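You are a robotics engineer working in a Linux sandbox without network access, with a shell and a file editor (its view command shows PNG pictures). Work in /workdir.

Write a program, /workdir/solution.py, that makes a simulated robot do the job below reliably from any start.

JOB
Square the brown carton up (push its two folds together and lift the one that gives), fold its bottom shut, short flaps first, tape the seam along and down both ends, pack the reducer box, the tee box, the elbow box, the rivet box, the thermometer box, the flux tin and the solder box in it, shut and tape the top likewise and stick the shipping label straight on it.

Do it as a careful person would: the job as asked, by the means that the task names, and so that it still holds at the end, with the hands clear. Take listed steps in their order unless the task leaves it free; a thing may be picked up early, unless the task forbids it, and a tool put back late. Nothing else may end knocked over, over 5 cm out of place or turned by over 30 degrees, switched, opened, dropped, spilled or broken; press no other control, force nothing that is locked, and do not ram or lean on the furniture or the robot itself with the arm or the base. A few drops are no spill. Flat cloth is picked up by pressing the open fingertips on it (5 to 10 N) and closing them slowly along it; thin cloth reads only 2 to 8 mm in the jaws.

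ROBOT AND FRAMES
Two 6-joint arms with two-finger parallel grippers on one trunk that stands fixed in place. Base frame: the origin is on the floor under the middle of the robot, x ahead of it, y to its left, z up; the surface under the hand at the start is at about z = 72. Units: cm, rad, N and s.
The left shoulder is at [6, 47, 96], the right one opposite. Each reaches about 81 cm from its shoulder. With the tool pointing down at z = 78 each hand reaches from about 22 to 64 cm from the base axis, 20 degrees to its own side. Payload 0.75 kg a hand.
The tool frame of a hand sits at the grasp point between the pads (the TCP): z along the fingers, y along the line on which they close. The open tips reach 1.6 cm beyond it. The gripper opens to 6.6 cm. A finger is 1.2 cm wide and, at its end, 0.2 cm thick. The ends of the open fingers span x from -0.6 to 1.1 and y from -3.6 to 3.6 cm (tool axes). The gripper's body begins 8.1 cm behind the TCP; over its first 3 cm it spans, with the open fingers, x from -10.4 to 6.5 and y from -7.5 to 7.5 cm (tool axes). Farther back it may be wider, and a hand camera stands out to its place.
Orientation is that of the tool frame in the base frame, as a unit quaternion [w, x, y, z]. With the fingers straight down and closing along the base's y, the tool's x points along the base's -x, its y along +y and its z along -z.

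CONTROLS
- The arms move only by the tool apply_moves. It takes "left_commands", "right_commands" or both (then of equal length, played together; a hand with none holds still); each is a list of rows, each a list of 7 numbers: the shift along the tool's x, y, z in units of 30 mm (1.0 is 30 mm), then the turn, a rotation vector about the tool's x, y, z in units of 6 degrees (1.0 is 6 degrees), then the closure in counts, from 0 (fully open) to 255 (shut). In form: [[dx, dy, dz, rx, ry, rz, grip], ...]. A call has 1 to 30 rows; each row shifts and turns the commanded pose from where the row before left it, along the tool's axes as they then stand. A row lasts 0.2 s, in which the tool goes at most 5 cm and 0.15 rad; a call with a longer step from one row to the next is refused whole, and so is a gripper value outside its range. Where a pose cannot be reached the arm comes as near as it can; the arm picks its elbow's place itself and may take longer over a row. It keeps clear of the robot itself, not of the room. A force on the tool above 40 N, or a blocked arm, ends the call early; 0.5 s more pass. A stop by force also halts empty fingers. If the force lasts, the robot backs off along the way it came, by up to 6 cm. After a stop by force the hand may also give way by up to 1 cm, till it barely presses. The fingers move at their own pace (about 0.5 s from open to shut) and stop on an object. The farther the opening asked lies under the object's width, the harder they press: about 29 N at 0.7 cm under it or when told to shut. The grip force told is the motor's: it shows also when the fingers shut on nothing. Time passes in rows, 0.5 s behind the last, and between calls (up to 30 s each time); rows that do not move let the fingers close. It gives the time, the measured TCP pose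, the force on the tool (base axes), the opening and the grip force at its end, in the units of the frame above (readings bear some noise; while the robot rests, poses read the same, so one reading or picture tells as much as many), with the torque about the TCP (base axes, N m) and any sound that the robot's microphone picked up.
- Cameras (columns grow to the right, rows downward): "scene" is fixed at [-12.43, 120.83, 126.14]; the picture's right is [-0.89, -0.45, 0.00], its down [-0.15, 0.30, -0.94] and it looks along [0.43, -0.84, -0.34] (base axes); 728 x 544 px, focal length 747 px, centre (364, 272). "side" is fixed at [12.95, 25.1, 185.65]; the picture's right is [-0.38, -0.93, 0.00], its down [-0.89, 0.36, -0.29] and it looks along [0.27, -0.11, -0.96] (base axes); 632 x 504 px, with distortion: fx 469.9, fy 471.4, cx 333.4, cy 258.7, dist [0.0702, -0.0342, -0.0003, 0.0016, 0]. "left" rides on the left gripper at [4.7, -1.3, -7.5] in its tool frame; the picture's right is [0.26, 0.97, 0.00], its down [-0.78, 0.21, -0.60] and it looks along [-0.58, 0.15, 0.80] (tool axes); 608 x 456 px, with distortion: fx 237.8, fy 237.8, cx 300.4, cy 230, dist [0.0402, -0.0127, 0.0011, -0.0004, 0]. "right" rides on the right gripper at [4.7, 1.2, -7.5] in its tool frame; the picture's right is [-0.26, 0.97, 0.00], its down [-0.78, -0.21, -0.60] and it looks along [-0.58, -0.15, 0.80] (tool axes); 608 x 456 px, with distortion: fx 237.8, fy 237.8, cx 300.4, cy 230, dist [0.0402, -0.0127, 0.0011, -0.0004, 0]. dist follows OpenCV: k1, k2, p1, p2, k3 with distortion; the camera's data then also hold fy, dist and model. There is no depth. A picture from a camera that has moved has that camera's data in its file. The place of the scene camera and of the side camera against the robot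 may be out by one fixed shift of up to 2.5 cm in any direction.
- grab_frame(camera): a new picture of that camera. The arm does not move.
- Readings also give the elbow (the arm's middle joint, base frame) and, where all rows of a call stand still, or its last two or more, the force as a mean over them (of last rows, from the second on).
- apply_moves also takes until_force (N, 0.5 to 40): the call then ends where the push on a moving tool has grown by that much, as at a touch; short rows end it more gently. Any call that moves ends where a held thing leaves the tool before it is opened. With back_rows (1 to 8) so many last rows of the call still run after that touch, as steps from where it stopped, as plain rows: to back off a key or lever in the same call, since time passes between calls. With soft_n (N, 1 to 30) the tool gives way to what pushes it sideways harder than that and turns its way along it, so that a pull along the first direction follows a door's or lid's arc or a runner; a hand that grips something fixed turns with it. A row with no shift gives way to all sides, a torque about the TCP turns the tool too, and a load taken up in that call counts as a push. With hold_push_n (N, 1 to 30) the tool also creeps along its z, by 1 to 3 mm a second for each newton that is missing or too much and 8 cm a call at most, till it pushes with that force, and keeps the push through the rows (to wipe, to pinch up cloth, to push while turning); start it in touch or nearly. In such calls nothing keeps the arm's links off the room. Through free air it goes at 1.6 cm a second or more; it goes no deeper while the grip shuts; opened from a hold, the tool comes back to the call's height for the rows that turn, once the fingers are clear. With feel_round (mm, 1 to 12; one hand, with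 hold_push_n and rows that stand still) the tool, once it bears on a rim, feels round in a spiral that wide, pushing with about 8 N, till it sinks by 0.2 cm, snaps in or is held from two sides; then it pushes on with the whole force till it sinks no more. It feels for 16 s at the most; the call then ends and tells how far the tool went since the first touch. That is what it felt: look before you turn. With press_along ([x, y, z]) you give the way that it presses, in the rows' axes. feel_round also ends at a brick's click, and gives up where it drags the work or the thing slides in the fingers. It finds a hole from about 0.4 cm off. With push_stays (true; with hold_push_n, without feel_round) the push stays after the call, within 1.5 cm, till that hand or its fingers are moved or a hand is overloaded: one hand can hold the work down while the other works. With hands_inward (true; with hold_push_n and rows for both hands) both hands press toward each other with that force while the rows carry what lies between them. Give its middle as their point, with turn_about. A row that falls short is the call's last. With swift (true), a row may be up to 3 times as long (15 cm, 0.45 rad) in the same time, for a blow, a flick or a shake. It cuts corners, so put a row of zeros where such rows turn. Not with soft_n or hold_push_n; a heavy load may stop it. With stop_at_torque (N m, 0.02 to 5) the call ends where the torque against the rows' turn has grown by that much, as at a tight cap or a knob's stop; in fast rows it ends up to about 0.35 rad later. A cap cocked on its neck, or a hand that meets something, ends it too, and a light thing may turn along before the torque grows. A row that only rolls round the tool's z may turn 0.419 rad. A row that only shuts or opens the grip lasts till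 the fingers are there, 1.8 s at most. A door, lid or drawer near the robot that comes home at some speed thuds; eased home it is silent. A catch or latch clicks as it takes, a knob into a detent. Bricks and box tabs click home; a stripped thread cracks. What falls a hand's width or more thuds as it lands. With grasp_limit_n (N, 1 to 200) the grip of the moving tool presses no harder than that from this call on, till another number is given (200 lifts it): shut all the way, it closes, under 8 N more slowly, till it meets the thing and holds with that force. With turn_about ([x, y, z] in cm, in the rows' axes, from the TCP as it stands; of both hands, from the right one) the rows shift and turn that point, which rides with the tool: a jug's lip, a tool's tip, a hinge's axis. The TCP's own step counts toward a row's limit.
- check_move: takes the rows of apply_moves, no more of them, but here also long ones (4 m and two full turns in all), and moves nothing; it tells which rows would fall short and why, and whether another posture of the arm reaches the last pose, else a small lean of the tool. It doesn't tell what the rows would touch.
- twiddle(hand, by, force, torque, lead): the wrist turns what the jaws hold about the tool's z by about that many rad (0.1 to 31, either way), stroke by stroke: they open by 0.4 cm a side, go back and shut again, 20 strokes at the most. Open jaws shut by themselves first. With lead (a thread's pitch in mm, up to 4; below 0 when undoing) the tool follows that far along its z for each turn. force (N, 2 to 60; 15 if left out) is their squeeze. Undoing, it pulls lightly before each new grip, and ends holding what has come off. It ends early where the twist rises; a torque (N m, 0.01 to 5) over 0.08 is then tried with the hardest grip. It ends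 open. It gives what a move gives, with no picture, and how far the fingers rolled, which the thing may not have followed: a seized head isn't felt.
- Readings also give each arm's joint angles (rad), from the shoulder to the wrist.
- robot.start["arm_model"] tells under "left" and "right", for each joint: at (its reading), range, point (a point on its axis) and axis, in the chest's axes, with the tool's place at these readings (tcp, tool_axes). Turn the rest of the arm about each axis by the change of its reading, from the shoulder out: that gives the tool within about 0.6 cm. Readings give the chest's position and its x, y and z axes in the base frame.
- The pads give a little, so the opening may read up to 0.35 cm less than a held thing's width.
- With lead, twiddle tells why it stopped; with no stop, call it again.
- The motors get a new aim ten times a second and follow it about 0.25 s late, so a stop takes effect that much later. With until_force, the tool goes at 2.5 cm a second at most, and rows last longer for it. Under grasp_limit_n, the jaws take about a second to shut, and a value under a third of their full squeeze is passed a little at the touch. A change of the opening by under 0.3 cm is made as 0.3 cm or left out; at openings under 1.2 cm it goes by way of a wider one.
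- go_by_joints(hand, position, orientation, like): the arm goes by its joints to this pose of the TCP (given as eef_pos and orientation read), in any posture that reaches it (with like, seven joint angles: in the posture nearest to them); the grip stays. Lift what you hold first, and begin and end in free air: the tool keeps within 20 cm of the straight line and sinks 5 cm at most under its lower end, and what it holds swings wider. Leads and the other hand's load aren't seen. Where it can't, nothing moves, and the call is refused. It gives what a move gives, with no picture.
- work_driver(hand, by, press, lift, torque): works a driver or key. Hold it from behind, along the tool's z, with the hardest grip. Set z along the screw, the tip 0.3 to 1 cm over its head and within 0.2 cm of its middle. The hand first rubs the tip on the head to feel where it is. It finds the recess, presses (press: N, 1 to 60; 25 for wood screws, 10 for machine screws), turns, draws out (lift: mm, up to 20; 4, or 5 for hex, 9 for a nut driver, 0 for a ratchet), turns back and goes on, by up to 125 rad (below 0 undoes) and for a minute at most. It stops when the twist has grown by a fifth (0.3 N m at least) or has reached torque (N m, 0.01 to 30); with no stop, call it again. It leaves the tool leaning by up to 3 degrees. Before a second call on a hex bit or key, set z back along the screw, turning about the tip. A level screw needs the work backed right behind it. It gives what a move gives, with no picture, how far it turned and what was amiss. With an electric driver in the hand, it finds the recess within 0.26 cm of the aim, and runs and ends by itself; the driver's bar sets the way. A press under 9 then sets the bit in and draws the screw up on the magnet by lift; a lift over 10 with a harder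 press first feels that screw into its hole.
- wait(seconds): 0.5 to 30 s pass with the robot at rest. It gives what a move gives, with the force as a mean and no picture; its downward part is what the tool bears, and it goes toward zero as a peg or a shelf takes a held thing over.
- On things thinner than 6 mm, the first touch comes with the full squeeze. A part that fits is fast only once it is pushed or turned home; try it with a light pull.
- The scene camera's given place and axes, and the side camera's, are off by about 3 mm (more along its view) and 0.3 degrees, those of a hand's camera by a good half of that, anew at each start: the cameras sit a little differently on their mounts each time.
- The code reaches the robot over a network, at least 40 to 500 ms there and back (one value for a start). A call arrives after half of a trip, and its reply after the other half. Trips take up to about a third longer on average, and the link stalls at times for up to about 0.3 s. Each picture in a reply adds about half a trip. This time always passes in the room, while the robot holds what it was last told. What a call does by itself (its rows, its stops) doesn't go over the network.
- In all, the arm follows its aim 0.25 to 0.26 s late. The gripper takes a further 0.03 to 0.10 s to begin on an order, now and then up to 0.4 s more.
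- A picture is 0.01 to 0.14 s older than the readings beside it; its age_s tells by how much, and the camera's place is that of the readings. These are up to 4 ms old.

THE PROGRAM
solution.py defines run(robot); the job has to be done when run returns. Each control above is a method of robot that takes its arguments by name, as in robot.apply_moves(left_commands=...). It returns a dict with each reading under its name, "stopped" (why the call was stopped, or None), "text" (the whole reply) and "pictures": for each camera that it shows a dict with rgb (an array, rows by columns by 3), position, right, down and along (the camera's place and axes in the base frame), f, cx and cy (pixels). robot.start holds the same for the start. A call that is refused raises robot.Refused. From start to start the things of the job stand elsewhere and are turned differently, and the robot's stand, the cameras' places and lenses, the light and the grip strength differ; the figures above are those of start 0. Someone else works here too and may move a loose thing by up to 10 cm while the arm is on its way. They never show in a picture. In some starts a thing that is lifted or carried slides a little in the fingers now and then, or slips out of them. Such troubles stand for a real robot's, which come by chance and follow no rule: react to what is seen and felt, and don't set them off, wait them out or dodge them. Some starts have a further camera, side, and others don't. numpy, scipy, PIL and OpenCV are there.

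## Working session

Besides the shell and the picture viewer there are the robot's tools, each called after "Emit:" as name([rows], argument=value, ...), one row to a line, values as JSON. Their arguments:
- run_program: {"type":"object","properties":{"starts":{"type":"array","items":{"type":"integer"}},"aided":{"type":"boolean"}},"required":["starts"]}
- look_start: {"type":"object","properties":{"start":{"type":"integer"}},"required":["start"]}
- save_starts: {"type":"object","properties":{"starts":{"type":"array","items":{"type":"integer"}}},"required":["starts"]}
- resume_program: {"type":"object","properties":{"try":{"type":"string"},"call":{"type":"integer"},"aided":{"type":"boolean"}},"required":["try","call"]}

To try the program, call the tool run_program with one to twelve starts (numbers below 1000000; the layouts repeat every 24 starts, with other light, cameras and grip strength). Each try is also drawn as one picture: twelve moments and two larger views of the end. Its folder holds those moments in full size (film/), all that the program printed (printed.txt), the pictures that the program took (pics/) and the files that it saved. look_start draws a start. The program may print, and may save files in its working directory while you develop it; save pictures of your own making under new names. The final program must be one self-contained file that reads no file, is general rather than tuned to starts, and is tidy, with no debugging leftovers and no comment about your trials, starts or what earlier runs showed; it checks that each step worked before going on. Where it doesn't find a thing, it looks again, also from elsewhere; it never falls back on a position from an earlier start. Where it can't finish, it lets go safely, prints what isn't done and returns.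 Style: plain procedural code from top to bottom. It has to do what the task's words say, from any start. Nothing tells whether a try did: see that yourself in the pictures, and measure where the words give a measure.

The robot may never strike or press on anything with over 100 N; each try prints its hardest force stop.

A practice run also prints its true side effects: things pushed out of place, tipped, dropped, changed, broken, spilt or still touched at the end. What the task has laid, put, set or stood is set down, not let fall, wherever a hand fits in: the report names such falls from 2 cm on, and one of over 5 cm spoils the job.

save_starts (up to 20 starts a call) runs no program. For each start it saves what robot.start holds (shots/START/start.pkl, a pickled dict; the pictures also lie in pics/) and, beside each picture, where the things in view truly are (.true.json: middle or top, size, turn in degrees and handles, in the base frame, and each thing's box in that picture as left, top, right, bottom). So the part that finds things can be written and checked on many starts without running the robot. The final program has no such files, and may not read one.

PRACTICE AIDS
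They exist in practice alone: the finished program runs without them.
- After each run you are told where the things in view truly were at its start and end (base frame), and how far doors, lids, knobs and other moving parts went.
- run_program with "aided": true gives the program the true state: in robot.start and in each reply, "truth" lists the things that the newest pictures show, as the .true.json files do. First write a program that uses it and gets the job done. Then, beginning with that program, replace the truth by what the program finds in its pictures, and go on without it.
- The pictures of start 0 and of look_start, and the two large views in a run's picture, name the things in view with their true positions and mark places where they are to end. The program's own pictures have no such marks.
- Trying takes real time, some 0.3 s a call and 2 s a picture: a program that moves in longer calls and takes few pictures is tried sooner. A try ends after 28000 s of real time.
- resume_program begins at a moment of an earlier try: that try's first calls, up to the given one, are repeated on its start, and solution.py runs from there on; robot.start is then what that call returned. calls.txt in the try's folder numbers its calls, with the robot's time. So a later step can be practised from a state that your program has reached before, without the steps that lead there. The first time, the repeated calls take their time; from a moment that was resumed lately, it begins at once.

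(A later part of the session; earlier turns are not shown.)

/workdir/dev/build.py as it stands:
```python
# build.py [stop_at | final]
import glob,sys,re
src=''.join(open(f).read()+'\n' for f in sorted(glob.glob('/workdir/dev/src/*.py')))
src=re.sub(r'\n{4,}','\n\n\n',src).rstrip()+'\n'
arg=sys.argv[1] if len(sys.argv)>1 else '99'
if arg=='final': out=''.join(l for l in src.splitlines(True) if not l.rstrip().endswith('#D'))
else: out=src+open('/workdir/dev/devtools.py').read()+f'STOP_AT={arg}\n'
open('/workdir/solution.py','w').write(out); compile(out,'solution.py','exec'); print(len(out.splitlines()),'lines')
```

Emit:
run_program(starts=[34,28,54,58,36,37,38,41], aided=true)

```text
start 34: the program ran to its end; ended at 123 s after 58 calls; force stops 0; side effects: none; picture: runs/086_start34/film.png
truly, at the start (base frame, cm): brown carton middle [43.3, 18.3, 72.2], turned -86.0 degrees; reducer box middle [34.6, 58.2, 75.2], turned 38.0 degrees; brown carton inside top [38.8, 17.9, 80.8], turned -86.0 degrees; tee box middle [43.0, 64.2, 74.8], turned 33.0 degrees; elbow box middle [39.1, 51.8, 74.6], turned 37.0 degrees; rivet box middle [47.6, 57.9, 74.5], turned 40.0 degrees; thermometer box middle [43.6, 45.5, 74.7], turned 34.0 degrees; flux tin middle [52.1, 51.6, 74.6], turned 36.0 degrees; solder box middle [48.2, 39.2, 75.0], turned 39.0 degrees; shipping label middle [54.3, -33.8, 80.7], turned -94.0 degrees; brown carton back bottom flap middle [35.2, 0.6, 73.2], turned to 0.0 degrees (shut 90.0, open 0.0); brown carton front bottom flap middle [33.9, 17.6, 72.2], turned to 0.0 degrees (shut 90.0, open 0.0); brown carton back wall middle [44.6, 1.3, 73.2], turned to 178.0 degrees (shut 90.0, open 0.0); brown carton left bottom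 flap middle [34.0, 21.1, 72.9], turned to 0.0 degrees (shut 90.0, open 0.0); brown carton left wall middle [43.0, 21.8, 72.9], turned to 2.0 degrees (shut 90.0, open 0.0); order board middle [45.6, 51.7, 72.6], turned 36.0 degrees
truly, at the end (base frame, cm): brown carton middle [40.7, 14.1, 72.2], turned -92.0 degrees; reducer box middle [34.6, 58.2, 75.2], turned 38.0 degrees; brown carton inside top [36.3, 14.3, 80.9], turned -92.0 degrees; tee box middle [43.0, 64.2, 74.8], turned 33.0 degrees; elbow box middle [39.1, 51.8, 74.6], turned 37.0 degrees; rivet box middle [47.6, 57.9, 74.5], turned 40.0 degrees; thermometer box middle [43.6, 45.5, 74.7], turned 34.0 degrees; flux tin middle [52.1, 51.6, 74.6], turned 36.0 degrees; solder box middle [48.2, 39.2, 75.0], turned 39.0 degrees; shipping label middle [54.3, -33.8, 80.7], turned -94.0 degrees; brown carton back wall middle [40.8, 13.1, 89.6], turned to 93.6 degrees (shut 90.0, open 0.0); brown carton back bottom flap middle [31.4, 13.5, 89.7], turned to 0.1 degrees (shut 90.0, open 0.0); brown carton left bottom flap middle [33.9, 22.6, 80.8], turned to 54.1 degrees (shut 90.0, open 0.0); brown carton left wall middle [41.2, 25.8, 80.9], turned to 86.4 degrees (shut 90.0, open 0.0); brown carton back top flap middle [50.2, 12.7, 89.5], turned to 0.1 degrees (shut 90.0, open 0.0); brown carton right bottom flap middle [31.3, 1.8, 81.0], turned to 0.0 degrees (shut 90.0, open 0.0)
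truly, parts that move: brown carton back bottom flap turns from 90 (shut) to 0 (open) degrees: 0 at the start, 0 to 0.1 on the way, 0.1 at the end; brown carton front bottom flap turns from 90 (shut) to 0 (open) degrees: 0 at the start, 0 to 0.3 on the way, 0.3 at the end; brown carton back wall turns from 90 (shut) to 0 (open) degrees: 178 at the start, 91.3 to 178 on the way, 93.6 at the end; brown carton left bottom flap turns from 90 (shut) to 0 (open) degrees: 0 at the start, 0 to 106.8 on the way, 54.1 at the end; brown carton left wall turns from 90 (shut) to 0 (open) degrees: 2 at the start, 2 to 88.7 on the way, 86.4 at the end; brown carton left top flap turns from 90 (shut) to 0 (open) degrees: 0 at the start, -0.3 to 0 on the way, -0.3 at the end; brown carton front top flap turns from 90 (shut) to 0 (open) degrees: 0 at the start, 0 to 0 on the way, 0 at the end; brown carton right bottom flap turns from 90 (shut) to 0 (open) degrees: -0 at the start, -0 to -0 on the way, 0 at the end
The carton is packed, taped and labelled.

start 28: the program ran to its end; ended at 118 s after 58 calls; force stops 0; side effects: none; picture: runs/086_start28/film.png
truly, at the start (base frame, cm): brown carton middle [46.3, 18.2, 72.2], turned -100.0 degrees; reducer box middle [65.5, 49.0, 75.2], turned -103.0 degrees; brown carton inside top [41.9, 19.0, 80.8], turned -100.0 degrees; tee box middle [62.7, 39.0, 74.8], turned -108.0 degrees; elbow box middle [57.9, 51.1, 74.6], turned -104.0 degrees; rivet box middle [55.2, 41.1, 74.5], turned -101.0 degrees; thermometer box middle [50.4, 53.1, 74.7], turned -107.0 degrees; flux tin middle [47.7, 43.1, 74.6], turned -105.0 degrees; solder box middle [42.9, 55.2, 75.0], turned -102.0 degrees; shipping label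 middle [64.9, -33.1, 80.7], turned -91.0 degrees; brown carton back bottom flap middle [34.0, 3.1, 73.2], turned to 0.0 degrees (shut 90.0, open 0.0); brown carton right bottom flap middle [33.8, -0.4, 72.5], turned to -0.0 degrees (shut 90.0, open 0.0); brown carton back wall middle [43.3, 1.5, 73.2], turned to 178.0 degrees (shut 90.0, open 0.0); brown carton front bottom flap middle [37.0, 19.9, 72.2], turned to 0.0 degrees (shut 90.0, open 0.0); brown carton left bottom flap middle [38.0, 23.3, 72.9], turned to 0.0 degrees (shut 90.0, open 0.0); brown carton back top flap middle [52.5, -0.2, 73.2], turned to 0.0 degrees (shut 90.0, open 0.0)
truly, at the end (base frame, cm): brown carton middle [41.4, 12.2, 72.2], turned -90.0 degrees; reducer box middle [65.5, 49.0, 75.2], turned -103.0 degrees; tee box middle [62.7, 39.0, 74.8], turned -108.0 degrees; elbow box middle [57.9, 51.1, 74.6], turned -104.0 degrees; rivet box middle [55.2, 41.1, 74.5], turned -101.0 degrees; thermometer box middle [50.4, 53.1, 74.7], turned -107.0 degrees; flux tin middle [47.7, 43.1, 74.6], turned -105.0 degrees; solder box middle [42.9, 55.2, 75.0], turned -102.0 degrees; shipping label middle [64.9, -33.1, 80.7], turned -91.0 degrees; brown carton back wall middle [41.6, 11.1, 89.6], turned to 93.9 degrees (shut 90.0, open 0.0); brown carton left bottom flap middle [34.2, 20.3, 80.8], turned to 53.3 degrees (shut 90.0, open 0.0); brown carton back bottom flap middle [32.2, 11.0, 89.7], turned to 0.1 degrees (shut 90.0, open 0.0); brown carton left wall middle [41.5, 23.8, 80.9], turned to 86.1 degrees (shut 90.0, open 0.0); brown carton back top flap middle [51.0, 11.1, 89.4], turned to 0.1 degrees (shut 90.0, open 0.0); brown carton right bottom flap middle [32.6, -0.6, 81.0], turned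 to 0.0 degrees (shut 90.0, open 0.0); brown carton left top flap middle [50.4, 23.9, 80.8], turned to -0.3 degrees (shut 90.0, open 0.0)
truly, parts that move: brown carton back bottom flap turns from 90 (shut) to 0 (open) degrees: 0 at the start, 0 to 0.1 on the way, 0.1 at the end; brown carton right bottom flap turns from 90 (shut) to 0 (open) degrees: -0 at the start, -0 to -0 on the way, 0 at the end; brown carton back wall turns from 90 (shut) to 0 (open) degrees: 178 at the start, 90.1 to 178 on the way, 93.9 at the end; brown carton front bottom flap turns from 90 (shut) to 0 (open) degrees: 0 at the start, 0 to 0.2 on the way, 0.2 at the end; brown carton left bottom flap turns from 90 (shut) to 0 (open) degrees: 0 at the start, 0 to 106.4 on the way, 53.3 at the end; brown carton back top flap turns from 90 (shut) to 0 (open) degrees: 0 at the start, 0 to 0.1 on the way, 0.1 at the end; brown carton left wall turns from 90 (shut) to 0 (open) degrees: 2 at the start, 2 to 89.9 on the way, 86.1 at the end; brown carton right wall turns from 90 (shut) to 0 (open) degrees: 2 at the start, 2 to 89.9 on the way, 86.1 at the end
The carton is packed, taped and labelled.

start 54: the program ran to its end; ended at 132 s after 59 calls; force stops 0; side effects: none; picture: runs/086_start54/film.png
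truly, at the start (base frame, cm): brown carton middle [36.8, 12.4, 72.2], turned -85.0 degrees; reducer box middle [50.2, 42.9, 75.2], turned -149.0 degrees; brown carton inside top [32.3, 12.0, 80.8], turned -85.0 degrees; tee box middle [41.1, 37.9, 74.8], turned -154.0 degrees; elbow box middle [46.5, 49.7, 74.6], turned -150.0 degrees; rivet box middle [37.4, 44.7, 74.5], turned -147.0 degrees; thermometer box middle [42.7, 56.5, 74.7], turned -153.0 degrees; flux tin middle [33.6, 51.5, 74.6], turned -151.0 degrees; solder box middle [39.0, 63.4, 75.0], turned -148.0 degrees; shipping label middle [54.6, -35.8, 80.7], turned -77.0 degrees; order board middle [40.0, 50.6, 72.6], turned -151.0 degrees; brown carton back bottom flap middle [28.9, -5.3, 73.2], turned to 0.0 degrees (shut 90.0, open 0.0); brown carton back wall middle [38.3, -4.5, 73.2], turned to 178.0 degrees (shut 90.0, open 0.0); brown carton front bottom flap middle [27.4, 11.6, 72.2], turned to 0.0 degrees (shut 90.0, open 0.0); brown carton left bottom flap middle [27.5, 15.1, 72.9], turned to 0.0 degrees (shut 90.0, open 0.0); brown carton left wall middle [36.5, 15.9, 72.9], turned to 2.0 degrees (shut 90.0, open 0.0)
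truly, at the end (base frame, cm): brown carton middle [40.0, 8.9, 72.2], turned -89.0 degrees; reducer box middle [50.2, 42.9, 75.2], turned -149.0 degrees; tee box middle [41.1, 37.9, 74.8], turned -154.0 degrees; elbow box middle [46.5, 49.7, 74.6], turned -150.0 degrees; rivet box middle [37.4, 44.7, 74.5], turned -147.0 degrees; thermometer box middle [42.7, 56.5, 74.7], turned -153.0 degrees; flux tin middle [33.6, 51.5, 74.6], turned -151.0 degrees; solder box middle [39.0, 63.4, 75.0], turned -148.0 degrees; shipping label middle [54.6, -35.8, 80.7], turned -77.0 degrees; brown carton back wall middle [40.2, 7.9, 89.6], turned to 93.7 degrees (shut 90.0, open 0.0); brown carton back bottom flap middle [30.9, 7.8, 89.7], turned to 0.1 degrees (shut 90.0, open 0.0); brown carton left bottom flap middle [32.9, 17.0, 80.8], turned to 55.1 degrees (shut 90.0, open 0.0); brown carton left wall middle [40.0, 20.6, 80.9], turned to 86.3 degrees (shut 90.0, open 0.0); brown carton back top flap middle [49.6, 8.0, 89.5], turned to 0.1 degrees (shut 90.0, open 0.0); brown carton right bottom flap middle [31.3, -3.9, 81.0], turned to 0.0 degrees (shut 90.0, open 0.0); brown carton left top flap middle [49.0, 20.7, 80.8], turned to -0.5 degrees (shut 90.0, open 0.0)
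truly, parts that move: brown carton back bottom flap turns from 90 (shut) to 0 (open) degrees: 0 at the start, 0 to 0.1 on the way, 0.1 at the end; brown carton back wall turns from 90 (shut) to 0 (open) degrees: 178 at the start, 89.8 to 178 on the way, 93.7 at the end; brown carton front bottom flap turns from 90 (shut) to 0 (open) degrees: 0 at the start, 0 to 0.8 on the way, 0.8 at the end; brown carton left bottom flap turns from 90 (shut) to 0 (open) degrees: 0 at the start, 0 to 107.6 on the way, 55.1 at the end; brown carton left wall turns from 90 (shut) to 0 (open) degrees: 2 at the start, 2 to 90.3 on the way, 86.3 at the end; brown carton left top flap turns from 90 (shut) to 0 (open) degrees: 0 at the start, -0.5 to 0 on the way, -0.5 at the end; brown carton front top flap turns from 90 (shut) to 0 (open) degrees: 0 at the start, 0 to 0 on the way, 0 at the end; brown carton right bottom flap turns from 90 (shut) to 0 (open) degrees: -0 at the start, -0 to -0 on the way, 0 at the end
The carton is packed, taped and labelled.

start 58: the program ran to its end; ended at 126 s after 58 calls; force stops 0; side effects: none; picture: runs/086_start58/film.png
truly, at the start (base frame, cm): brown carton middle [43.3, 18.3, 72.2], turned -86.0 degrees; reducer box middle [34.5, 58.2, 75.2], turned 38.0 degrees; brown carton inside top [38.8, 17.9, 80.8], turned -86.0 degrees; tee box middle [43.0, 64.3, 74.8], turned 33.0 degrees; elbow box middle [39.1, 51.9, 74.6], turned 37.0 degrees; rivet box middle [47.5, 57.9, 74.5], turned 40.0 degrees; thermometer box middle [43.6, 45.5, 74.7], turned 34.0 degrees; flux tin middle [52.1, 51.6, 74.6], turned 36.0 degrees; solder box middle [48.2, 39.2, 75.0], turned 39.0 degrees; shipping label middle [54.3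, -33.7, 80.7], turned -94.0 degrees; brown carton back bottom flap middle [35.2, 0.6, 73.2], turned to 0.0 degrees (shut 90.0, open 0.0); brown carton front bottom flap middle [33.9, 17.6, 72.2], turned to 0.0 degrees (shut 90.0, open 0.0); brown carton back wall middle [44.6, 1.3, 73.2], turned to 178.0 degrees (shut 90.0, open 0.0); brown carton left bottom flap middle [34.0, 21.1, 72.9], turned to 0.0 degrees (shut 90.0, open 0.0); order board middle [45.6, 51.7, 72.6], turned 36.0 degrees; brown carton left wall middle [43.0, 21.8, 72.9], turned to 2.0 degrees (shut 90.0, open 0.0)
truly, at the end (base frame, cm): brown carton middle [40.7, 14.2, 72.2], turned -94.0 degrees; reducer box middle [34.5, 58.2, 75.2], turned 38.0 degrees; tee box middle [43.0, 64.3, 74.8], turned 33.0 degrees; elbow box middle [39.1, 51.9, 74.6], turned 37.0 degrees; rivet box middle [47.5, 57.9, 74.5], turned 40.0 degrees; thermometer box middle [43.6, 45.5, 74.7], turned 34.0 degrees; flux tin middle [52.1, 51.6, 74.6], turned 36.0 degrees; solder box middle [48.2, 39.2, 75.0], turned 39.0 degrees; shipping label middle [54.3, -33.7, 80.7], turned -94.0 degrees; brown carton back wall middle [40.8, 13.2, 89.6], turned to 93.5 degrees (shut 90.0, open 0.0); brown carton back bottom flap middle [31.4, 13.8, 89.6], turned to 0.1 degrees (shut 90.0, open 0.0); brown carton left bottom flap middle [34.2, 22.8, 80.8], turned to 54.8 degrees (shut 90.0, open 0.0); brown carton left wall middle [41.6, 25.9, 80.9], turned to 86.5 degrees (shut 90.0, open 0.0); brown carton back top flap middle [50.2, 12.6, 89.5], turned to 0.1 degrees (shut 90.0, open 0.0); brown carton right wall middle [39.9, 1.5, 80.9], turned to 86.5 degrees (shut 90.0, open 0.0); brown carton right bottom flap middle [31.0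, 2.1, 81.0], turned to 0.0 degrees (shut 90.0, open 0.0)
truly, parts that move: brown carton back bottom flap turns from 90 (shut) to 0 (open) degrees: 0 at the start, 0 to 0.1 on the way, 0.1 at the end; brown carton front bottom flap turns from 90 (shut) to 0 (open) degrees: 0 at the start, 0 to 0.1 on the way, 0.1 at the end; brown carton back wall turns from 90 (shut) to 0 (open) degrees: 178 at the start, 91.4 to 178 on the way, 93.5 at the end; brown carton left bottom flap turns from 90 (shut) to 0 (open) degrees: 0 at the start, 0 to 106.8 on the way, 54.8 at the end; brown carton left wall turns from 90 (shut) to 0 (open) degrees: 2 at the start, 2 to 88.6 on the way, 86.5 at the end; brown carton left top flap turns from 90 (shut) to 0 (open) degrees: 0 at the start, -0.4 to 0 on the way, -0.4 at the end; brown carton front top flap turns from 90 (shut) to 0 (open) degrees: 0 at the start, 0 to 0 on the way, 0 at the end; brown carton right bottom flap turns from 90 (shut) to 0 (open) degrees: -0 at the start, -0 to -0 on the way, 0 at the end
The carton is packed, taped and labelled.

start 36: the program ran to its end; ended at 128 s after 58 calls; force stops 0; side effects: none; picture: runs/086_start36/film.png
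truly, at the start (base frame, cm): brown carton middle [43.8, 10.4, 72.2], turned -97.0 degrees; reducer box middle [30.6, 39.7, 75.2], turned 70.0 degrees; brown carton inside top [39.4, 10.9, 80.8], turned -97.0 degrees; tee box middle [34.5, 49.4, 74.8], turned 65.0 degrees; elbow box middle [37.9, 36.8, 74.6], turned 69.0 degrees; rivet box middle [41.7, 46.5, 74.5], turned 72.0 degrees; thermometer box middle [45.1, 33.9, 74.7], turned 66.0 degrees; flux tin middle [48.9, 43.6, 74.6], turned 68.0 degrees; solder box middle [52.3, 31.0, 75.0], turned 71.0 degrees; shipping label middle [61.3, -42.4, 80.7], turned -91.0 degrees; brown carton back bottom flap middle [32.5, -5.3, 73.2], turned to 0.0 degrees (shut 90.0, open 0.0); order board middle [43.4, 40.2, 72.6], turned 68.0 degrees; brown carton right bottom flap middle [32.4, -8.9, 72.5], turned to -0.0 degrees (shut 90.0, open 0.0); brown carton front bottom flap middle [34.5, 11.5, 72.2], turned to 0.0 degrees (shut 90.0, open 0.0); brown carton back wall middle [41.8, -6.5, 73.2], turned to 178.0 degrees (shut 90.0, open 0.0); brown carton left bottom flap middle [35.3, 15.0, 72.9], turned to 0.0 degrees (shut 90.0, open 0.0)
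truly, at the end (base frame, cm): brown carton middle [40.1, 4.4, 72.2], turned -89.0 degrees; reducer box middle [30.6, 39.7, 75.2], turned 70.0 degrees; tee box middle [34.5, 49.4, 74.8], turned 65.0 degrees; elbow box middle [37.9, 36.8, 74.6], turned 69.0 degrees; rivet box middle [41.7, 46.5, 74.5], turned 72.0 degrees; thermometer box middle [45.1, 33.9, 74.7], turned 66.0 degrees; flux tin middle [48.9, 43.6, 74.6], turned 68.0 degrees; solder box middle [52.3, 31.0, 75.0], turned 71.0 degrees; shipping label middle [61.3, -42.4, 80.7], turned -91.0 degrees; brown carton back wall middle [40.3, 3.4, 89.6], turned to 93.5 degrees (shut 90.0, open 0.0); brown carton back bottom flap middle [30.9, 3.2, 89.6], turned to 0.1 degrees (shut 90.0, open 0.0); brown carton left bottom flap middle [32.9, 12.4, 80.8], turned to 55.4 degrees (shut 90.0, open 0.0); brown carton left wall middle [39.9, 16.1, 80.9], turned to 86.5 degrees (shut 90.0, open 0.0); brown carton back top flap middle [49.7, 3.7, 89.5], turned to 0.1 degrees (shut 90.0, open 0.0); brown carton right wall middle [40.5, -8.2, 80.9], turned to 86.5 degrees (shut 90.0, open 0.0); brown carton right bottom flap middle [31.5, -8.5, 80.9], turned to 0.0 degrees (shut 90.0, open 0.0)
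truly, parts that move: brown carton back bottom flap turns from 90 (shut) to 0 (open) degrees: 0 at the start, 0 to 0.1 on the way, 0.1 at the end; brown carton right bottom flap turns from 90 (shut) to 0 (open) degrees: -0 at the start, -0 to -0 on the way, 0 at the end; brown carton front bottom flap turns from 90 (shut) to 0 (open) degrees: 0 at the start, 0 to 0.1 on the way, 0.1 at the end; brown carton back wall turns from 90 (shut) to 0 (open) degrees: 178 at the start, 91.2 to 178 on the way, 93.5 at the end; brown carton left bottom flap turns from 90 (shut) to 0 (open) degrees: 0 at the start, 0 to 106.9 on the way, 55.4 at the end; brown carton left wall turns from 90 (shut) to 0 (open) degrees: 2 at the start, 2 to 88.9 on the way, 86.5 at the end; brown carton right wall turns from 90 (shut) to 0 (open) degrees: 2 at the start, 2 to 88.8 on the way, 86.5 at the end; brown carton left top flap turns from 90 (shut) to 0 (open) degrees: 0 at the start, -0.2 to 0 on the way, -0.2 at the end
The carton is packed, taped and labelled.

start 37: the program ran to its end; ended at 120 s after 61 calls; force stops 0; side effects: none; picture: runs/086_start37/film.png
truly, at the start (base frame, cm): brown carton middle [45.1, 2.8, 72.2], turned -112.0 degrees; reducer box middle [31.6, 34.2, 75.2], turned 90.0 degrees; brown carton inside top [40.9, 4.5, 80.8], turned -112.0 degrees; tee box middle [32.1, 44.6, 74.8], turned 85.0 degrees; elbow box middle [39.4, 33.9, 74.6], turned 89.0 degrees; rivet box middle [39.9, 44.3, 74.5], turned 92.0 degrees; thermometer box middle [47.2, 33.6, 74.7], turned 86.0 degrees; flux tin middle [47.7, 43.9, 74.6], turned 88.0 degrees; solder box middle [55.0, 33.2, 75.0], turned 91.0 degrees; shipping label middle [56.3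, -49.1, 80.7], turned -71.0 degrees; brown carton back bottom flap middle [30.0, -9.4, 73.2], turned to 0.0 degrees (shut 90.0, open 0.0); brown carton back wall middle [38.7, -12.9, 73.2], turned to 178.0 degrees (shut 90.0, open 0.0); order board middle [43.5, 38.9, 72.6], turned 88.0 degrees; brown carton front bottom flap middle [36.4, 6.3, 72.2], turned to 0.0 degrees (shut 90.0, open 0.0); brown carton right bottom flap middle [29.0, -12.8, 72.5], turned to -0.0 degrees (shut 90.0, open 0.0); brown carton left bottom flap middle [38.0, 9.4, 72.9], turned to 0.0 degrees (shut 90.0, open 0.0)
truly, at the end (base frame, cm): brown carton middle [43.1, -4.9, 72.3], turned -98.0 degrees; reducer box middle [31.6, 34.2, 75.2], turned 90.0 degrees; tee box middle [32.1, 44.6, 74.8], turned 85.0 degrees; elbow box middle [39.4, 33.9, 74.6], turned 89.0 degrees; rivet box middle [39.9, 44.3, 74.5], turned 92.0 degrees; thermometer box middle [47.2, 33.6, 74.7], turned 86.0 degrees; flux tin middle [47.7, 43.9, 74.6], turned 88.0 degrees; solder box middle [55.0, 33.2, 75.0], turned 91.0 degrees; shipping label middle [56.3, -49.1, 80.7], turned -71.0 degrees; brown carton back wall middle [43.2, -6.2, 89.6], turned to 94.2 degrees (shut 90.0, open 0.0); brown carton back bottom flap middle [33.9, -4.9, 89.7], turned to 0.1 degrees (shut 90.0, open 0.0); brown carton left bottom flap middle [37.2, 4.1, 80.8], turned to 54.1 degrees (shut 90.0, open 0.0); brown carton left wall middle [44.9, 6.5, 81.0], turned to 85.8 degrees (shut 90.0, open 0.0); brown carton back top flap middle [52.5, -7.5, 89.4], turned to 0.1 degrees (shut 90.0, open 0.0); brown carton right wall middle [41.5, -17.6, 80.9], turned to 85.8 degrees (shut 90.0, open 0.0); brown carton right bottom flap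 middle [32.6, -16.4, 81.1], turned to 0.0 degrees (shut 90.0, open 0.0)
truly, parts that move: brown carton back bottom flap turns from 90 (shut) to 0 (open) degrees: 0 at the start, 0 to 0.1 on the way, 0.1 at the end; brown carton back wall turns from 90 (shut) to 0 (open) degrees: 178 at the start, 90.5 to 178 on the way, 94.2 at the end; brown carton front bottom flap turns from 90 (shut) to 0 (open) degrees: 0 at the start, 0 to 0.5 on the way, 0.5 at the end; brown carton right bottom flap turns from 90 (shut) to 0 (open) degrees: -0 at the start, -0 to -0 on the way, 0 at the end; brown carton left bottom flap turns from 90 (shut) to 0 (open) degrees: 0 at the start, 0 to 106.6 on the way, 54.1 at the end; brown carton back top flap turns from 90 (shut) to 0 (open) degrees: 0 at the start, 0 to 0.1 on the way, 0.1 at the end; brown carton right wall turns from 90 (shut) to 0 (open) degrees: 2 at the start, 2 to 89.5 on the way, 85.8 at the end; brown carton right top flap turns from 90 (shut) to 0 (open) degrees: -0 at the start, -0 to -0 on the way, -0 at the end
The carton is packed, taped and labelled.

start 38: the program ran to its end; ended at 121 s after 59 calls; force stops 0; side effects: none; picture: runs/086_start38/film.png
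truly, at the start (base frame, cm): brown carton middle [39.9, 3.9, 72.2], turned -81.0 degrees; reducer box middle [61.7, 33.4, 75.2], turned -126.0 degrees; brown carton inside top [35.5, 3.2, 80.8], turned -81.0 degrees; tee box middle [55.4, 25.2, 74.8], turned -131.0 degrees; elbow box middle [55.5, 38.2, 74.6], turned -127.0 degrees; rivet box middle [49.2, 30.0, 74.5], turned -124.0 degrees; thermometer box middle [49.3, 43.0, 74.7], turned -130.0 degrees; flux tin middle [43.0, 34.7, 74.6], turned -128.0 degrees; solder box middle [43.2, 47.7, 75.0], turned -125.0 degrees; shipping label middle [60.3, -46.3, 80.7], turned -90.0 degrees; brown carton back bottom flap middle [33.3, -14.4, 73.2], turned to 0.0 degrees (shut 90.0, open 0.0); brown carton back wall middle [42.6, -12.9, 73.2], turned to 178.0 degrees (shut 90.0, open 0.0); brown carton front bottom flap middle [30.6, 2.4, 72.2], turned to 0.0 degrees (shut 90.0, open 0.0); brown carton left bottom flap middle [30.4, 5.9, 72.9], turned to 0.0 degrees (shut 90.0, open 0.0); brown carton left wall middle [39.3, 7.4, 72.9], turned to 2.0 degrees (shut 90.0, open 0.0); order board middle [49.3, 36.5, 72.6], turned -128.0 degrees
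truly, at the end (base frame, cm): brown carton middle [39.8, 0.6, 72.2], turned -89.0 degrees; reducer box middle [61.7, 33.4, 75.2], turned -126.0 degrees; tee box middle [55.4, 25.2, 74.8], turned -131.0 degrees; elbow box middle [55.5, 38.2, 74.6], turned -127.0 degrees; rivet box middle [49.2, 30.0, 74.5], turned -124.0 degrees; thermometer box middle [49.3, 43.0, 74.7], turned -130.0 degrees; flux tin middle [43.0, 34.7, 74.6], turned -128.0 degrees; solder box middle [43.2, 47.7, 75.0], turned -125.0 degrees; shipping label middle [60.3, -46.3, 80.7], turned -90.0 degrees; brown carton back wall middle [40.0, -0.6, 89.6], turned to 93.9 degrees (shut 90.0, open 0.0); brown carton back bottom flap middle [30.6, -0.8, 89.7], turned to 0.1 degrees (shut 90.0, open 0.0); brown carton left bottom flap middle [32.4, 8.5, 80.8], turned to 53.3 degrees (shut 90.0, open 0.0); brown carton left wall middle [39.6, 12.2, 80.9], turned to 86.1 degrees (shut 90.0, open 0.0); brown carton back top flap middle [49.4, -0.4, 89.5], turned to 0.1 degrees (shut 90.0, open 0.0); brown carton right bottom flap middle [31.2, -12.4, 81.0], turned to -0.0 degrees (shut 90.0, open 0.0); brown carton left top flap middle [48.6, 12.4, 80.8], turned to -0.0 degrees (shut 90.0, open 0.0)
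truly, parts that move: brown carton back bottom flap turns from 90 (shut) to 0 (open) degrees: 0 at the start, 0 to 0.1 on the way, 0.1 at the end; brown carton back wall turns from 90 (shut) to 0 (open) degrees: 178 at the start, 88.8 to 178 on the way, 93.9 at the end; brown carton front bottom flap turns from 90 (shut) to 0 (open) degrees: 0 at the start, 0 to 0.3 on the way, 0.3 at the end; brown carton left bottom flap turns from 90 (shut) to 0 (open) degrees: 0 at the start, 0 to 105.9 on the way, 53.3 at the end; brown carton left wall turns from 90 (shut) to 0 (open) degrees: 2 at the start, 2 to 91.2 on the way, 86.1 at the end; brown carton left top flap turns from 90 (shut) to 0 (open) degrees: 0 at the start, 0 to 0 on the way, -0 at the end; brown carton back top flap turns from 90 (shut) to 0 (open) degrees: 0 at the start, 0 to 0.1 on the way, 0.1 at the end; brown carton right bottom flap turns from 90 (shut) to 0 (open) degrees: -0 at the start, -0 to -0 on the way, -0 at the end
The carton is packed, taped and labelled.

start 41: the program ran to its end; ended at 138 s after 61 calls; force stops 0; side effects: none; picture: runs/086_start41/film.png
truly, at the start (base frame, cm): brown carton middle [34.8, 14.7, 72.2], turned -87.0 degrees; reducer box middle [38.3, 36.7, 75.2], turned 137.0 degrees; brown carton inside top [30.3, 14.4, 80.8], turned -87.0 degrees; tee box middle [31.0, 44.1, 74.8], turned 132.0 degrees; elbow box middle [43.9, 42.1, 74.6], turned 136.0 degrees; rivet box middle [36.5, 49.5, 74.5], turned 139.0 degrees; thermometer box middle [49.4, 47.6, 74.7], turned 133.0 degrees; flux tin middle [42.1, 55.0, 74.6], turned 135.0 degrees; solder box middle [55.0, 53.1, 75.0], turned 138.0 degrees; shipping label middle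 [54.7, -38.8, 80.7], turned -81.0 degrees; brown carton back bottom flap middle [26.3, -2.8, 73.2], turned to 0.0 degrees (shut 90.0, open 0.0); brown carton back wall middle [35.7, -2.3, 73.2], turned to 178.0 degrees (shut 90.0, open 0.0); brown carton back top flap middle [45.1, -1.8, 73.2], turned to 0.0 degrees (shut 90.0, open 0.0); brown carton front bottom flap middle [25.4, 14.1, 72.2], turned to 0.0 degrees (shut 90.0, open 0.0); order board middle [43.0, 48.6, 72.6], turned 135.0 degrees; brown carton left bottom flap middle [25.6, 17.7, 72.9], turned to 0.0 degrees (shut 90.0, open 0.0)
truly, at the end (base frame, cm): brown carton middle [41.5, 4.6, 72.2], turned -96.0 degrees; reducer box middle [38.3, 36.7, 75.2], turned 137.0 degrees; tee box middle [31.0, 44.1, 74.8], turned 132.0 degrees; elbow box middle [43.9, 42.1, 74.6], turned 136.0 degrees; rivet box middle [36.5, 49.5, 74.5], turned 139.0 degrees; thermometer box middle [49.4, 47.6, 74.7], turned 133.0 degrees; flux tin middle [42.1, 55.0, 74.6], turned 135.0 degrees; solder box middle [55.0, 53.1, 75.0], turned 138.0 degrees; shipping label middle [54.7, -38.8, 80.7], turned -81.0 degrees; brown carton back wall middle [41.5, 3.7, 89.5], turned to 93.0 degrees (shut 90.0, open 0.0); brown carton back bottom flap middle [32.2, 4.7, 89.6], turned to 0.1 degrees (shut 90.0, open 0.0); brown carton left bottom flap middle [35.5, 13.3, 80.7], turned to 58.7 degrees (shut 90.0, open 0.0); brown carton left wall middle [42.8, 16.3, 80.9], turned to 87.0 degrees (shut 90.0, open 0.0); brown carton back top flap middle [50.8, 2.7, 89.5], turned to 0.1 degrees (shut 90.0, open 0.0); brown carton right wall middle [40.2, -8.0, 80.9], turned to 87.0 degrees (shut 90.0, open 0.0); brown carton right bottom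 flap middle [31.3, -7.0, 80.9], turned to -0.0 degrees (shut 90.0, open 0.0)
truly, parts that move: brown carton back bottom flap turns from 90 (shut) to 0 (open) degrees: 0 at the start, 0 to 0.1 on the way, 0.1 at the end; brown carton back wall turns from 90 (shut) to 0 (open) degrees: 178 at the start, 91.8 to 178 on the way, 93 at the end; brown carton back top flap turns from 90 (shut) to 0 (open) degrees: 0 at the start, 0 to 0.1 on the way, 0.1 at the end; brown carton front bottom flap turns from 90 (shut) to 0 (open) degrees: 0 at the start, 0 to 0.1 on the way, 0.1 at the end; brown carton left bottom flap turns from 90 (shut) to 0 (open) degrees: 0 at the start, 0 to 107.9 on the way, 58.7 at the end; brown carton left wall turns from 90 (shut) to 0 (open) degrees: 2 at the start, 2 to 88.2 on the way, 87 at the end; brown carton left top flap turns from 90 (shut) to 0 (open) degrees: 0 at the start, -0.1 to 0 on the way, -0.1 at the end; brown carton front top flap turns from 90 (shut) to 0 (open) degrees: 0 at the start, 0 to 0 on the way, 0 at the end
The carton is packed, taped and labelled.
```

```bash
cd /workdir; for s in 34 28 54 58 36 37 38 41; do echo == $s $(grep -h -E "overshoot|TROUBLE|truth|lock angle" runs/086_start$s/log.txt | sed -E 's/.*truth.*left wall=([0-9]+).*/W\1/; s/overshoot \(([0-9]+),.*\) /\1:/' | cut -c1-60); done
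```

```text
== 34 2:0.7 9:0.7 W2 15:0.6 W12 22:0.3 50:-0.9 90:-0.8 lock angle 103
== 28 2:0.6 9:0.6 W5 15:0.6 W14 22:0.4 50:-0.7 90:-0.8 lock angle 105
== 54 2:0.4 9:0.4 W4 15:0.3 W13 22:0.0 50:-1.1 90:-0.8 lock angle 102
== 58 2:0.5 9:0.5 W3 15:0.4 W12 22:0.1 50:-1.1 90:-1.1 lock angle 101
== 36 2:0.6 9:0.7 W5 15:0.6 W13 22:0.3 50:-0.5 90:-0.8 lock angle 102
== 37 2:1.1 9:1.0 W3 15:1.1 W15 22:0.9 50:-0.2 90:-1.1 lock angle 76 lock angle 99
== 38 2:0.5 9:0.5 W6 15:0.5 W14 22:0.3 50:-0.5 90:-0.3 lock angle 102
== 41 2:1.4 9:1.4 W4 15:1.4 W16 22:1.0 50:0.1 90:-0.9 lock angle 91 lock angle 101
```

```bash
cd /workdir; python3 dev/build.py; rm -rf dev/src_086; cp -r dev/src dev/src_086
```

```text
2476 lines
```

Emit:
run_program(starts=[36,37,38,41], aided=true)

```text
start 36: the program ran to its end; ended at 932 s after 464 calls; force stops 0; side effects: none; picture: runs/087_start36/film.png
truly, at the start (base frame, cm): brown carton middle [43.8, 10.4, 72.2], turned -97.0 degrees; reducer box middle [30.6, 39.7, 75.2], turned 70.0 degrees; brown carton inside top [39.4, 10.9, 80.8], turned -97.0 degrees; tee box middle [34.5, 49.4, 74.8], turned 65.0 degrees; elbow box middle [37.9, 36.8, 74.6], turned 69.0 degrees; rivet box middle [41.7, 46.5, 74.5], turned 72.0 degrees; thermometer box middle [45.1, 33.9, 74.7], turned 66.0 degrees; flux tin middle [48.9, 43.6, 74.6], turned 68.0 degrees; solder box middle [52.3, 31.0, 75.0], turned 71.0 degrees; shipping label middle [61.3, -42.4, 80.7], turned -91.0 degrees; brown carton back bottom flap middle [32.5, -5.3, 73.2], turned to 0.0 degrees (shut 90.0, open 0.0); order board middle [43.4, 40.2, 72.6], turned 68.0 degrees; brown carton right bottom flap middle [32.4, -8.9, 72.5], turned to -0.0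 degrees (shut 90.0, open 0.0); brown carton front bottom flap middle [34.5, 11.5, 72.2], turned to 0.0 degrees (shut 90.0, open 0.0); brown carton back wall middle [41.8, -6.5, 73.2], turned to 178.0 degrees (shut 90.0, open 0.0); brown carton left bottom flap middle [35.3, 15.0, 72.9], turned to 0.0 degrees (shut 90.0, open 0.0)
truly, at the end (base frame, cm): brown carton middle [44.3, 8.9, 77.2], turned -33.0 degrees; shipping label middle [38.1, -2.7, 82.5], turned 58.0 degrees; order board middle [43.4, 40.2, 72.6], turned 68.0 degrees; tape board middle [54.4, -35.3, 72.6], turned -91.0 degrees; red tape gun middle [54.5, -26.4, 76.1], turned -3.0 degrees; brown carton left top flap middle [33.1, 5.9, 81.9], turned to 89.8 degrees (shut 90.0, open 0.0); brown carton left wall middle [29.5, 8.2, 77.2], turned to 89.1 degrees (shut 90.0, open 0.0); label feeder middle [63.9, -42.4, 76.9], turned -91.0 degrees; brown carton front top flap middle [42.0, 5.3, 82.3], turned to 90.1 degrees (shut 90.0, open 0.0)
truly, parts that move: brown carton back bottom flap turns from 90 (shut) to 0 (open) degrees: 0 at the start, -2.3 to 90.3 on the way, 90 at the end; brown carton right bottom flap turns from 90 (shut) to 0 (open) degrees: -0 at the start, -0 to 110.7 on the way, 89.7 at the end; brown carton front bottom flap turns from 90 (shut) to 0 (open) degrees: 0 at the start, -1.4 to 90.3 on the way, 90 at the end; brown carton back wall turns from 90 (shut) to 0 (open) degrees: 178 at the start, 90.9 to 178 on the way, 90.9 at the end; brown carton left bottom flap turns from 90 (shut) to 0 (open) degrees: 0 at the start, 0 to 106.6 on the way, 89.7 at the end; brown carton left wall turns from 90 (shut) to 0 (open) degrees: 2 at the start, 2 to 89.1 on the way, 89.1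 at the end; brown carton right wall turns from 90 (shut) to 0 (open) degrees: 2 at the start, 2 to 89.1 on the way, 89.1 at the end; brown carton left top flap turns from 90 (shut) to 0 (open) degrees: 0 at the start, -0.3 to 103 on the way, 89.8 at the end
The label lies 1 degrees off the carton's edges.
The carton is packed, taped and labelled.

start 37: the program ran to its end; ended at 847 s after 462 calls; force stops 0; side effects: none; picture: runs/087_start37/film.png
truly, at the start (base frame, cm): brown carton middle [45.1, 2.8, 72.2], turned -112.0 degrees; reducer box middle [31.6, 34.2, 75.2], turned 90.0 degrees; brown carton inside top [40.9, 4.5, 80.8], turned -112.0 degrees; tee box middle [32.1, 44.6, 74.8], turned 85.0 degrees; elbow box middle [39.4, 33.9, 74.6], turned 89.0 degrees; rivet box middle [39.9, 44.3, 74.5], turned 92.0 degrees; thermometer box middle [47.2, 33.6, 74.7], turned 86.0 degrees; flux tin middle [47.7, 43.9, 74.6], turned 88.0 degrees; solder box middle [55.0, 33.2, 75.0], turned 91.0 degrees; shipping label middle [56.3, -49.1, 80.7], turned -71.0 degrees; brown carton back bottom flap middle [30.0, -9.4, 73.2], turned to 0.0 degrees (shut 90.0, open 0.0); brown carton back wall middle [38.7, -12.9, 73.2], turned to 178.0 degrees (shut 90.0, open 0.0); order board middle [43.5, 38.9, 72.6], turned 88.0 degrees; brown carton front bottom flap middle [36.4, 6.3, 72.2], turned to 0.0 degrees (shut 90.0, open 0.0); brown carton right bottom flap middle [29.0, -12.8, 72.5], turned to -0.0 degrees (shut 90.0, open 0.0); brown carton left bottom flap middle [38.0, 9.4, 72.9], turned to 0.0 degrees (shut 90.0, open 0.0)
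truly, at the end (base frame, cm): brown carton middle [44.0, 9.2, 77.2], turned -33.0 degrees; shipping label middle [37.2, -2.1, 82.5], turned 57.0 degrees; red tape gun middle [45.6, -36.9, 76.1], turned 20.0 degrees; order board middle [43.5, 38.9, 72.6], turned 88.0 degrees; tape board middle [47.4, -44.8, 72.6], turned -71.0 degrees; label feeder middle [58.8, -48.3, 76.9], turned -71.0 degrees; brown carton left top flap middle [32.8, 6.2, 81.9], turned to 89.9 degrees (shut 90.0, open 0.0); brown carton left wall middle [29.2, 8.5, 77.2], turned to 88.8 degrees (shut 90.0, open 0.0); brown carton front top flap middle [41.6, 5.6, 82.3], turned to 90.1 degrees (shut 90.0, open 0.0)
truly, parts that move: brown carton back bottom flap turns from 90 (shut) to 0 (open) degrees: 0 at the start, -3.2 to 90.3 on the way, 90 at the end; brown carton back wall turns from 90 (shut) to 0 (open) degrees: 178 at the start, 91 to 178 on the way, 91.2 at the end; brown carton front bottom flap turns from 90 (shut) to 0 (open) degrees: 0 at the start, -1.8 to 90.3 on the way, 90 at the end; brown carton right bottom flap turns from 90 (shut) to 0 (open) degrees: -0 at the start, -0 to 103.6 on the way, 89.7 at the end; brown carton left bottom flap turns from 90 (shut) to 0 (open) degrees: 0 at the start, 0 to 103.8 on the way, 89.7 at the end; brown carton back top flap turns from 90 (shut) to 0 (open) degrees: 0 at the start, -24.3 to 90.3 on the way, 90.1 at the end; brown carton right wall turns from 90 (shut) to 0 (open) degrees: 2 at the start, 2 to 89.8 on the way, 88.8 at the end; brown carton right top flap turns from 90 (shut) to 0 (open) degrees: -0 at the start, -0.2 to 108.7 on the way, 89.9 at the end
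The label lies 1 degrees off the carton's edges.
The carton is packed, taped and labelled.

start 38: the program ran to its end; ended at 829 s after 433 calls; force stops 0; side effects: none; picture: runs/087_start38/film.png
truly, at the start (base frame, cm): brown carton middle [39.9, 3.9, 72.2], turned -81.0 degrees; reducer box middle [61.7, 33.4, 75.2], turned -126.0 degrees; brown carton inside top [35.5, 3.2, 80.8], turned -81.0 degrees; tee box middle [55.4, 25.2, 74.8], turned -131.0 degrees; elbow box middle [55.5, 38.2, 74.6], turned -127.0 degrees; rivet box middle [49.2, 30.0, 74.5], turned -124.0 degrees; thermometer box middle [49.3, 43.0, 74.7], turned -130.0 degrees; flux tin middle [43.0, 34.7, 74.6], turned -128.0 degrees; solder box middle [43.2, 47.7, 75.0], turned -125.0 degrees; shipping label middle [60.3, -46.3, 80.7], turned -90.0 degrees; brown carton back bottom flap middle [33.3, -14.4, 73.2], turned to 0.0 degrees (shut 90.0, open 0.0); brown carton back wall middle [42.6, -12.9, 73.2], turned to 178.0 degrees (shut 90.0, open 0.0); brown carton front bottom flap middle [30.6, 2.4, 72.2], turned to 0.0 degrees (shut 90.0, open 0.0); brown carton left bottom flap middle [30.4, 5.9, 72.9], turned to 0.0 degrees (shut 90.0, open 0.0); brown carton left wall middle [39.3, 7.4, 72.9], turned to 2.0 degrees (shut 90.0, open 0.0); order board middle [49.3, 36.5, 72.6], turned -128.0 degrees
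truly, at the end (base frame, cm): brown carton middle [48.8, 26.7, 78.2], turned -39.0 degrees; reducer box middle [48.5, 13.2, 75.1], turned 135.0 degrees; tee box middle [36.2, 23.5, 74.7], turned 141.0 degrees; elbow box middle [42.8, 18.7, 74.1], turned 141.0 degrees; rivet box middle [46.7, 9.0, 74.1], turned 141.0 degrees; thermometer box middle [33.8, 19.8, 74.3], turned 141.0 degrees; flux tin middle [42.9, 12.5, 74.2], turned -13.0 degrees; solder box middle [39.2, 15.8, 74.3], turned -129.0 degrees; shipping label middle [60.3, -46.3, 80.7], turned -90.0 degrees; brown carton left top flap middle [36.4, 25.1, 85.1], turned to 50.4 degrees (shut 90.0, open 0.0); brown carton front top flap middle [48.7, 26.5, 87.6], turned to -3.5 degrees (shut 90.0, open 0.0); brown carton left wall middle [34.0, 27.5, 77.7], turned to 88.8 degrees (shut 90.0, open 0.0); brown carton back top flap middle [37.7, 12.3, 86.6], turned to -3.8 degrees (shut 90.0, open 0.0); brown carton left bottom flap middle [37.6, 25.1, 73.0], turned to 89.7 degrees (shut 90.0, open 0.0); order board middle [50.8, 39.0, 72.6], turned -129.0 degrees; tape board middle [53.3, -39.3, 72.6], turned -90.0 degrees
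truly, parts that move: brown carton back bottom flap turns from 90 (shut) to 0 (open) degrees: 0 at the start, -2.4 to 90.3 on the way, 89.7 at the end; brown carton back wall turns from 90 (shut) to 0 (open) degrees: 178 at the start, 88.5 to 178 on the way, 91.2 at the end; brown carton front bottom flap turns from 90 (shut) to 0 (open) degrees: 0 at the start, -1.6 to 90.3 on the way, 89.9 at the end; brown carton left bottom flap turns from 90 (shut) to 0 (open) degrees: 0 at the start, 0 to 106.1 on the way, 89.7 at the end; brown carton left wall turns from 90 (shut) to 0 (open) degrees: 2 at the start, 2 to 91.5 on the way, 88.8 at the end; brown carton left top flap turns from 90 (shut) to 0 (open) degrees: 0 at the start, -0.3 to 102 on the way, 50.4 at the end; brown carton back top flap turns from 90 (shut) to 0 (open) degrees: 0 at the start, -23.4 to 2.5 on the way, -3.8 at the end; brown carton right bottom flap turns from 90 (shut) to 0 (open) degrees: -0 at the start, -0 to 106.5 on the way, 89.7 at the end
Trying to fold the short top flaps and the far one: the carton is not where it should be
Trying to fold the short top flaps and the far one: the carton is not where it should be
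Trying to fold the short top flaps and the far one: the fingers have missed the far flap
Trying to fold the near top flap: the fingers have missed the near flap
Trying to fold the near top flap: the fingers have missed the near flap
Trying to fold the near top flap: the fingers have missed the near flap
Trying to fold the near top flap: the fingers have missed the near flap
Not done: fold the near top flap; tape the top seam; stick the label on

start 41: the program ran to its end; ended at 1181 s after 575 calls; force stops 0; side effects: none; picture: runs/087_start41/film.png
truly, at the start (base frame, cm): brown carton middle [34.8, 14.7, 72.2], turned -87.0 degrees; reducer box middle [38.3, 36.7, 75.2], turned 137.0 degrees; brown carton inside top [30.3, 14.4, 80.8], turned -87.0 degrees; tee box middle [31.0, 44.1, 74.8], turned 132.0 degrees; elbow box middle [43.9, 42.1, 74.6], turned 136.0 degrees; rivet box middle [36.5, 49.5, 74.5], turned 139.0 degrees; thermometer box middle [49.4, 47.6, 74.7], turned 133.0 degrees; flux tin middle [42.1, 55.0, 74.6], turned 135.0 degrees; solder box middle [55.0, 53.1, 75.0], turned 138.0 degrees; shipping label middle [54.7, -38.8, 80.7], turned -81.0 degrees; brown carton back bottom flap middle [26.3, -2.8, 73.2], turned to 0.0 degrees (shut 90.0, open 0.0); brown carton back wall middle [35.7, -2.3, 73.2], turned to 178.0 degrees (shut 90.0, open 0.0); brown carton back top flap middle [45.1, -1.8, 73.2], turned to 0.0 degrees (shut 90.0, open 0.0); brown carton front bottom flap middle [25.4, 14.1, 72.2], turned to 0.0 degrees (shut 90.0, open 0.0); order board middle [43.0, 48.6, 72.6], turned 135.0 degrees; brown carton left bottom flap middle [25.6, 17.7, 72.9], turned to 0.0 degrees (shut 90.0, open 0.0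)
truly, at the end (base frame, cm): brown carton middle [44.3, 9.4, 77.2], turned -33.0 degrees; shipping label middle [37.4, -2.5, 82.5], turned 58.0 degrees; order board middle [43.0, 48.6, 72.6], turned 135.0 degrees; tape board middle [46.7, -32.9, 72.6], turned -81.0 degrees; red tape gun middle [45.5, -24.2, 76.1], turned 7.0 degrees; label feeder middle [57.3, -38.4, 76.9], turned -81.0 degrees; brown carton left top flap middle [33.1, 6.5, 81.9], turned to 89.9 degrees (shut 90.0, open 0.0); brown carton left wall middle [29.5, 8.8, 77.2], turned to 88.7 degrees (shut 90.0, open 0.0); brown carton front top flap middle [41.9, 5.8, 82.3], turned to 90.1 degrees (shut 90.0, open 0.0)
truly, parts that move: brown carton back bottom flap turns from 90 (shut) to 0 (open) degrees: 0 at the start, -1.8 to 90.3 on the way, 90 at the end; brown carton back wall turns from 90 (shut) to 0 (open) degrees: 178 at the start, 90.9 to 178 on the way, 91.3 at the end; brown carton back top flap turns from 90 (shut) to 0 (open) degrees: 0 at the start, -21.5 to 90.3 on the way, 90.2 at the end; brown carton front bottom flap turns from 90 (shut) to 0 (open) degrees: 0 at the start, -1.5 to 90.3 on the way, 90 at the end; brown carton left bottom flap turns from 90 (shut) to 0 (open) degrees: 0 at the start, 0 to 107.2 on the way, 89.7 at the end; brown carton left wall turns from 90 (shut) to 0 (open) degrees: 2 at the start, 2 to 89.4 on the way, 88.7 at the end; brown carton left top flap turns from 90 (shut) to 0 (open) degrees: 0 at the start, -0.1 to 103.8 on the way, 89.9 at the end; brown carton front top flap turns from 90 (shut) to 0 (open) degrees: 0 at the start, -26.1 to 90.3 on the way, 90.1 at the end
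Trying to tape the bottom seam: the tape does not lie all along the seam and down both ends
Trying to pack the thermometer box: the fingers have missed the thermometer box
The label lies 1 degrees off the carton's edges.
The carton is packed, taped and labelled.
```

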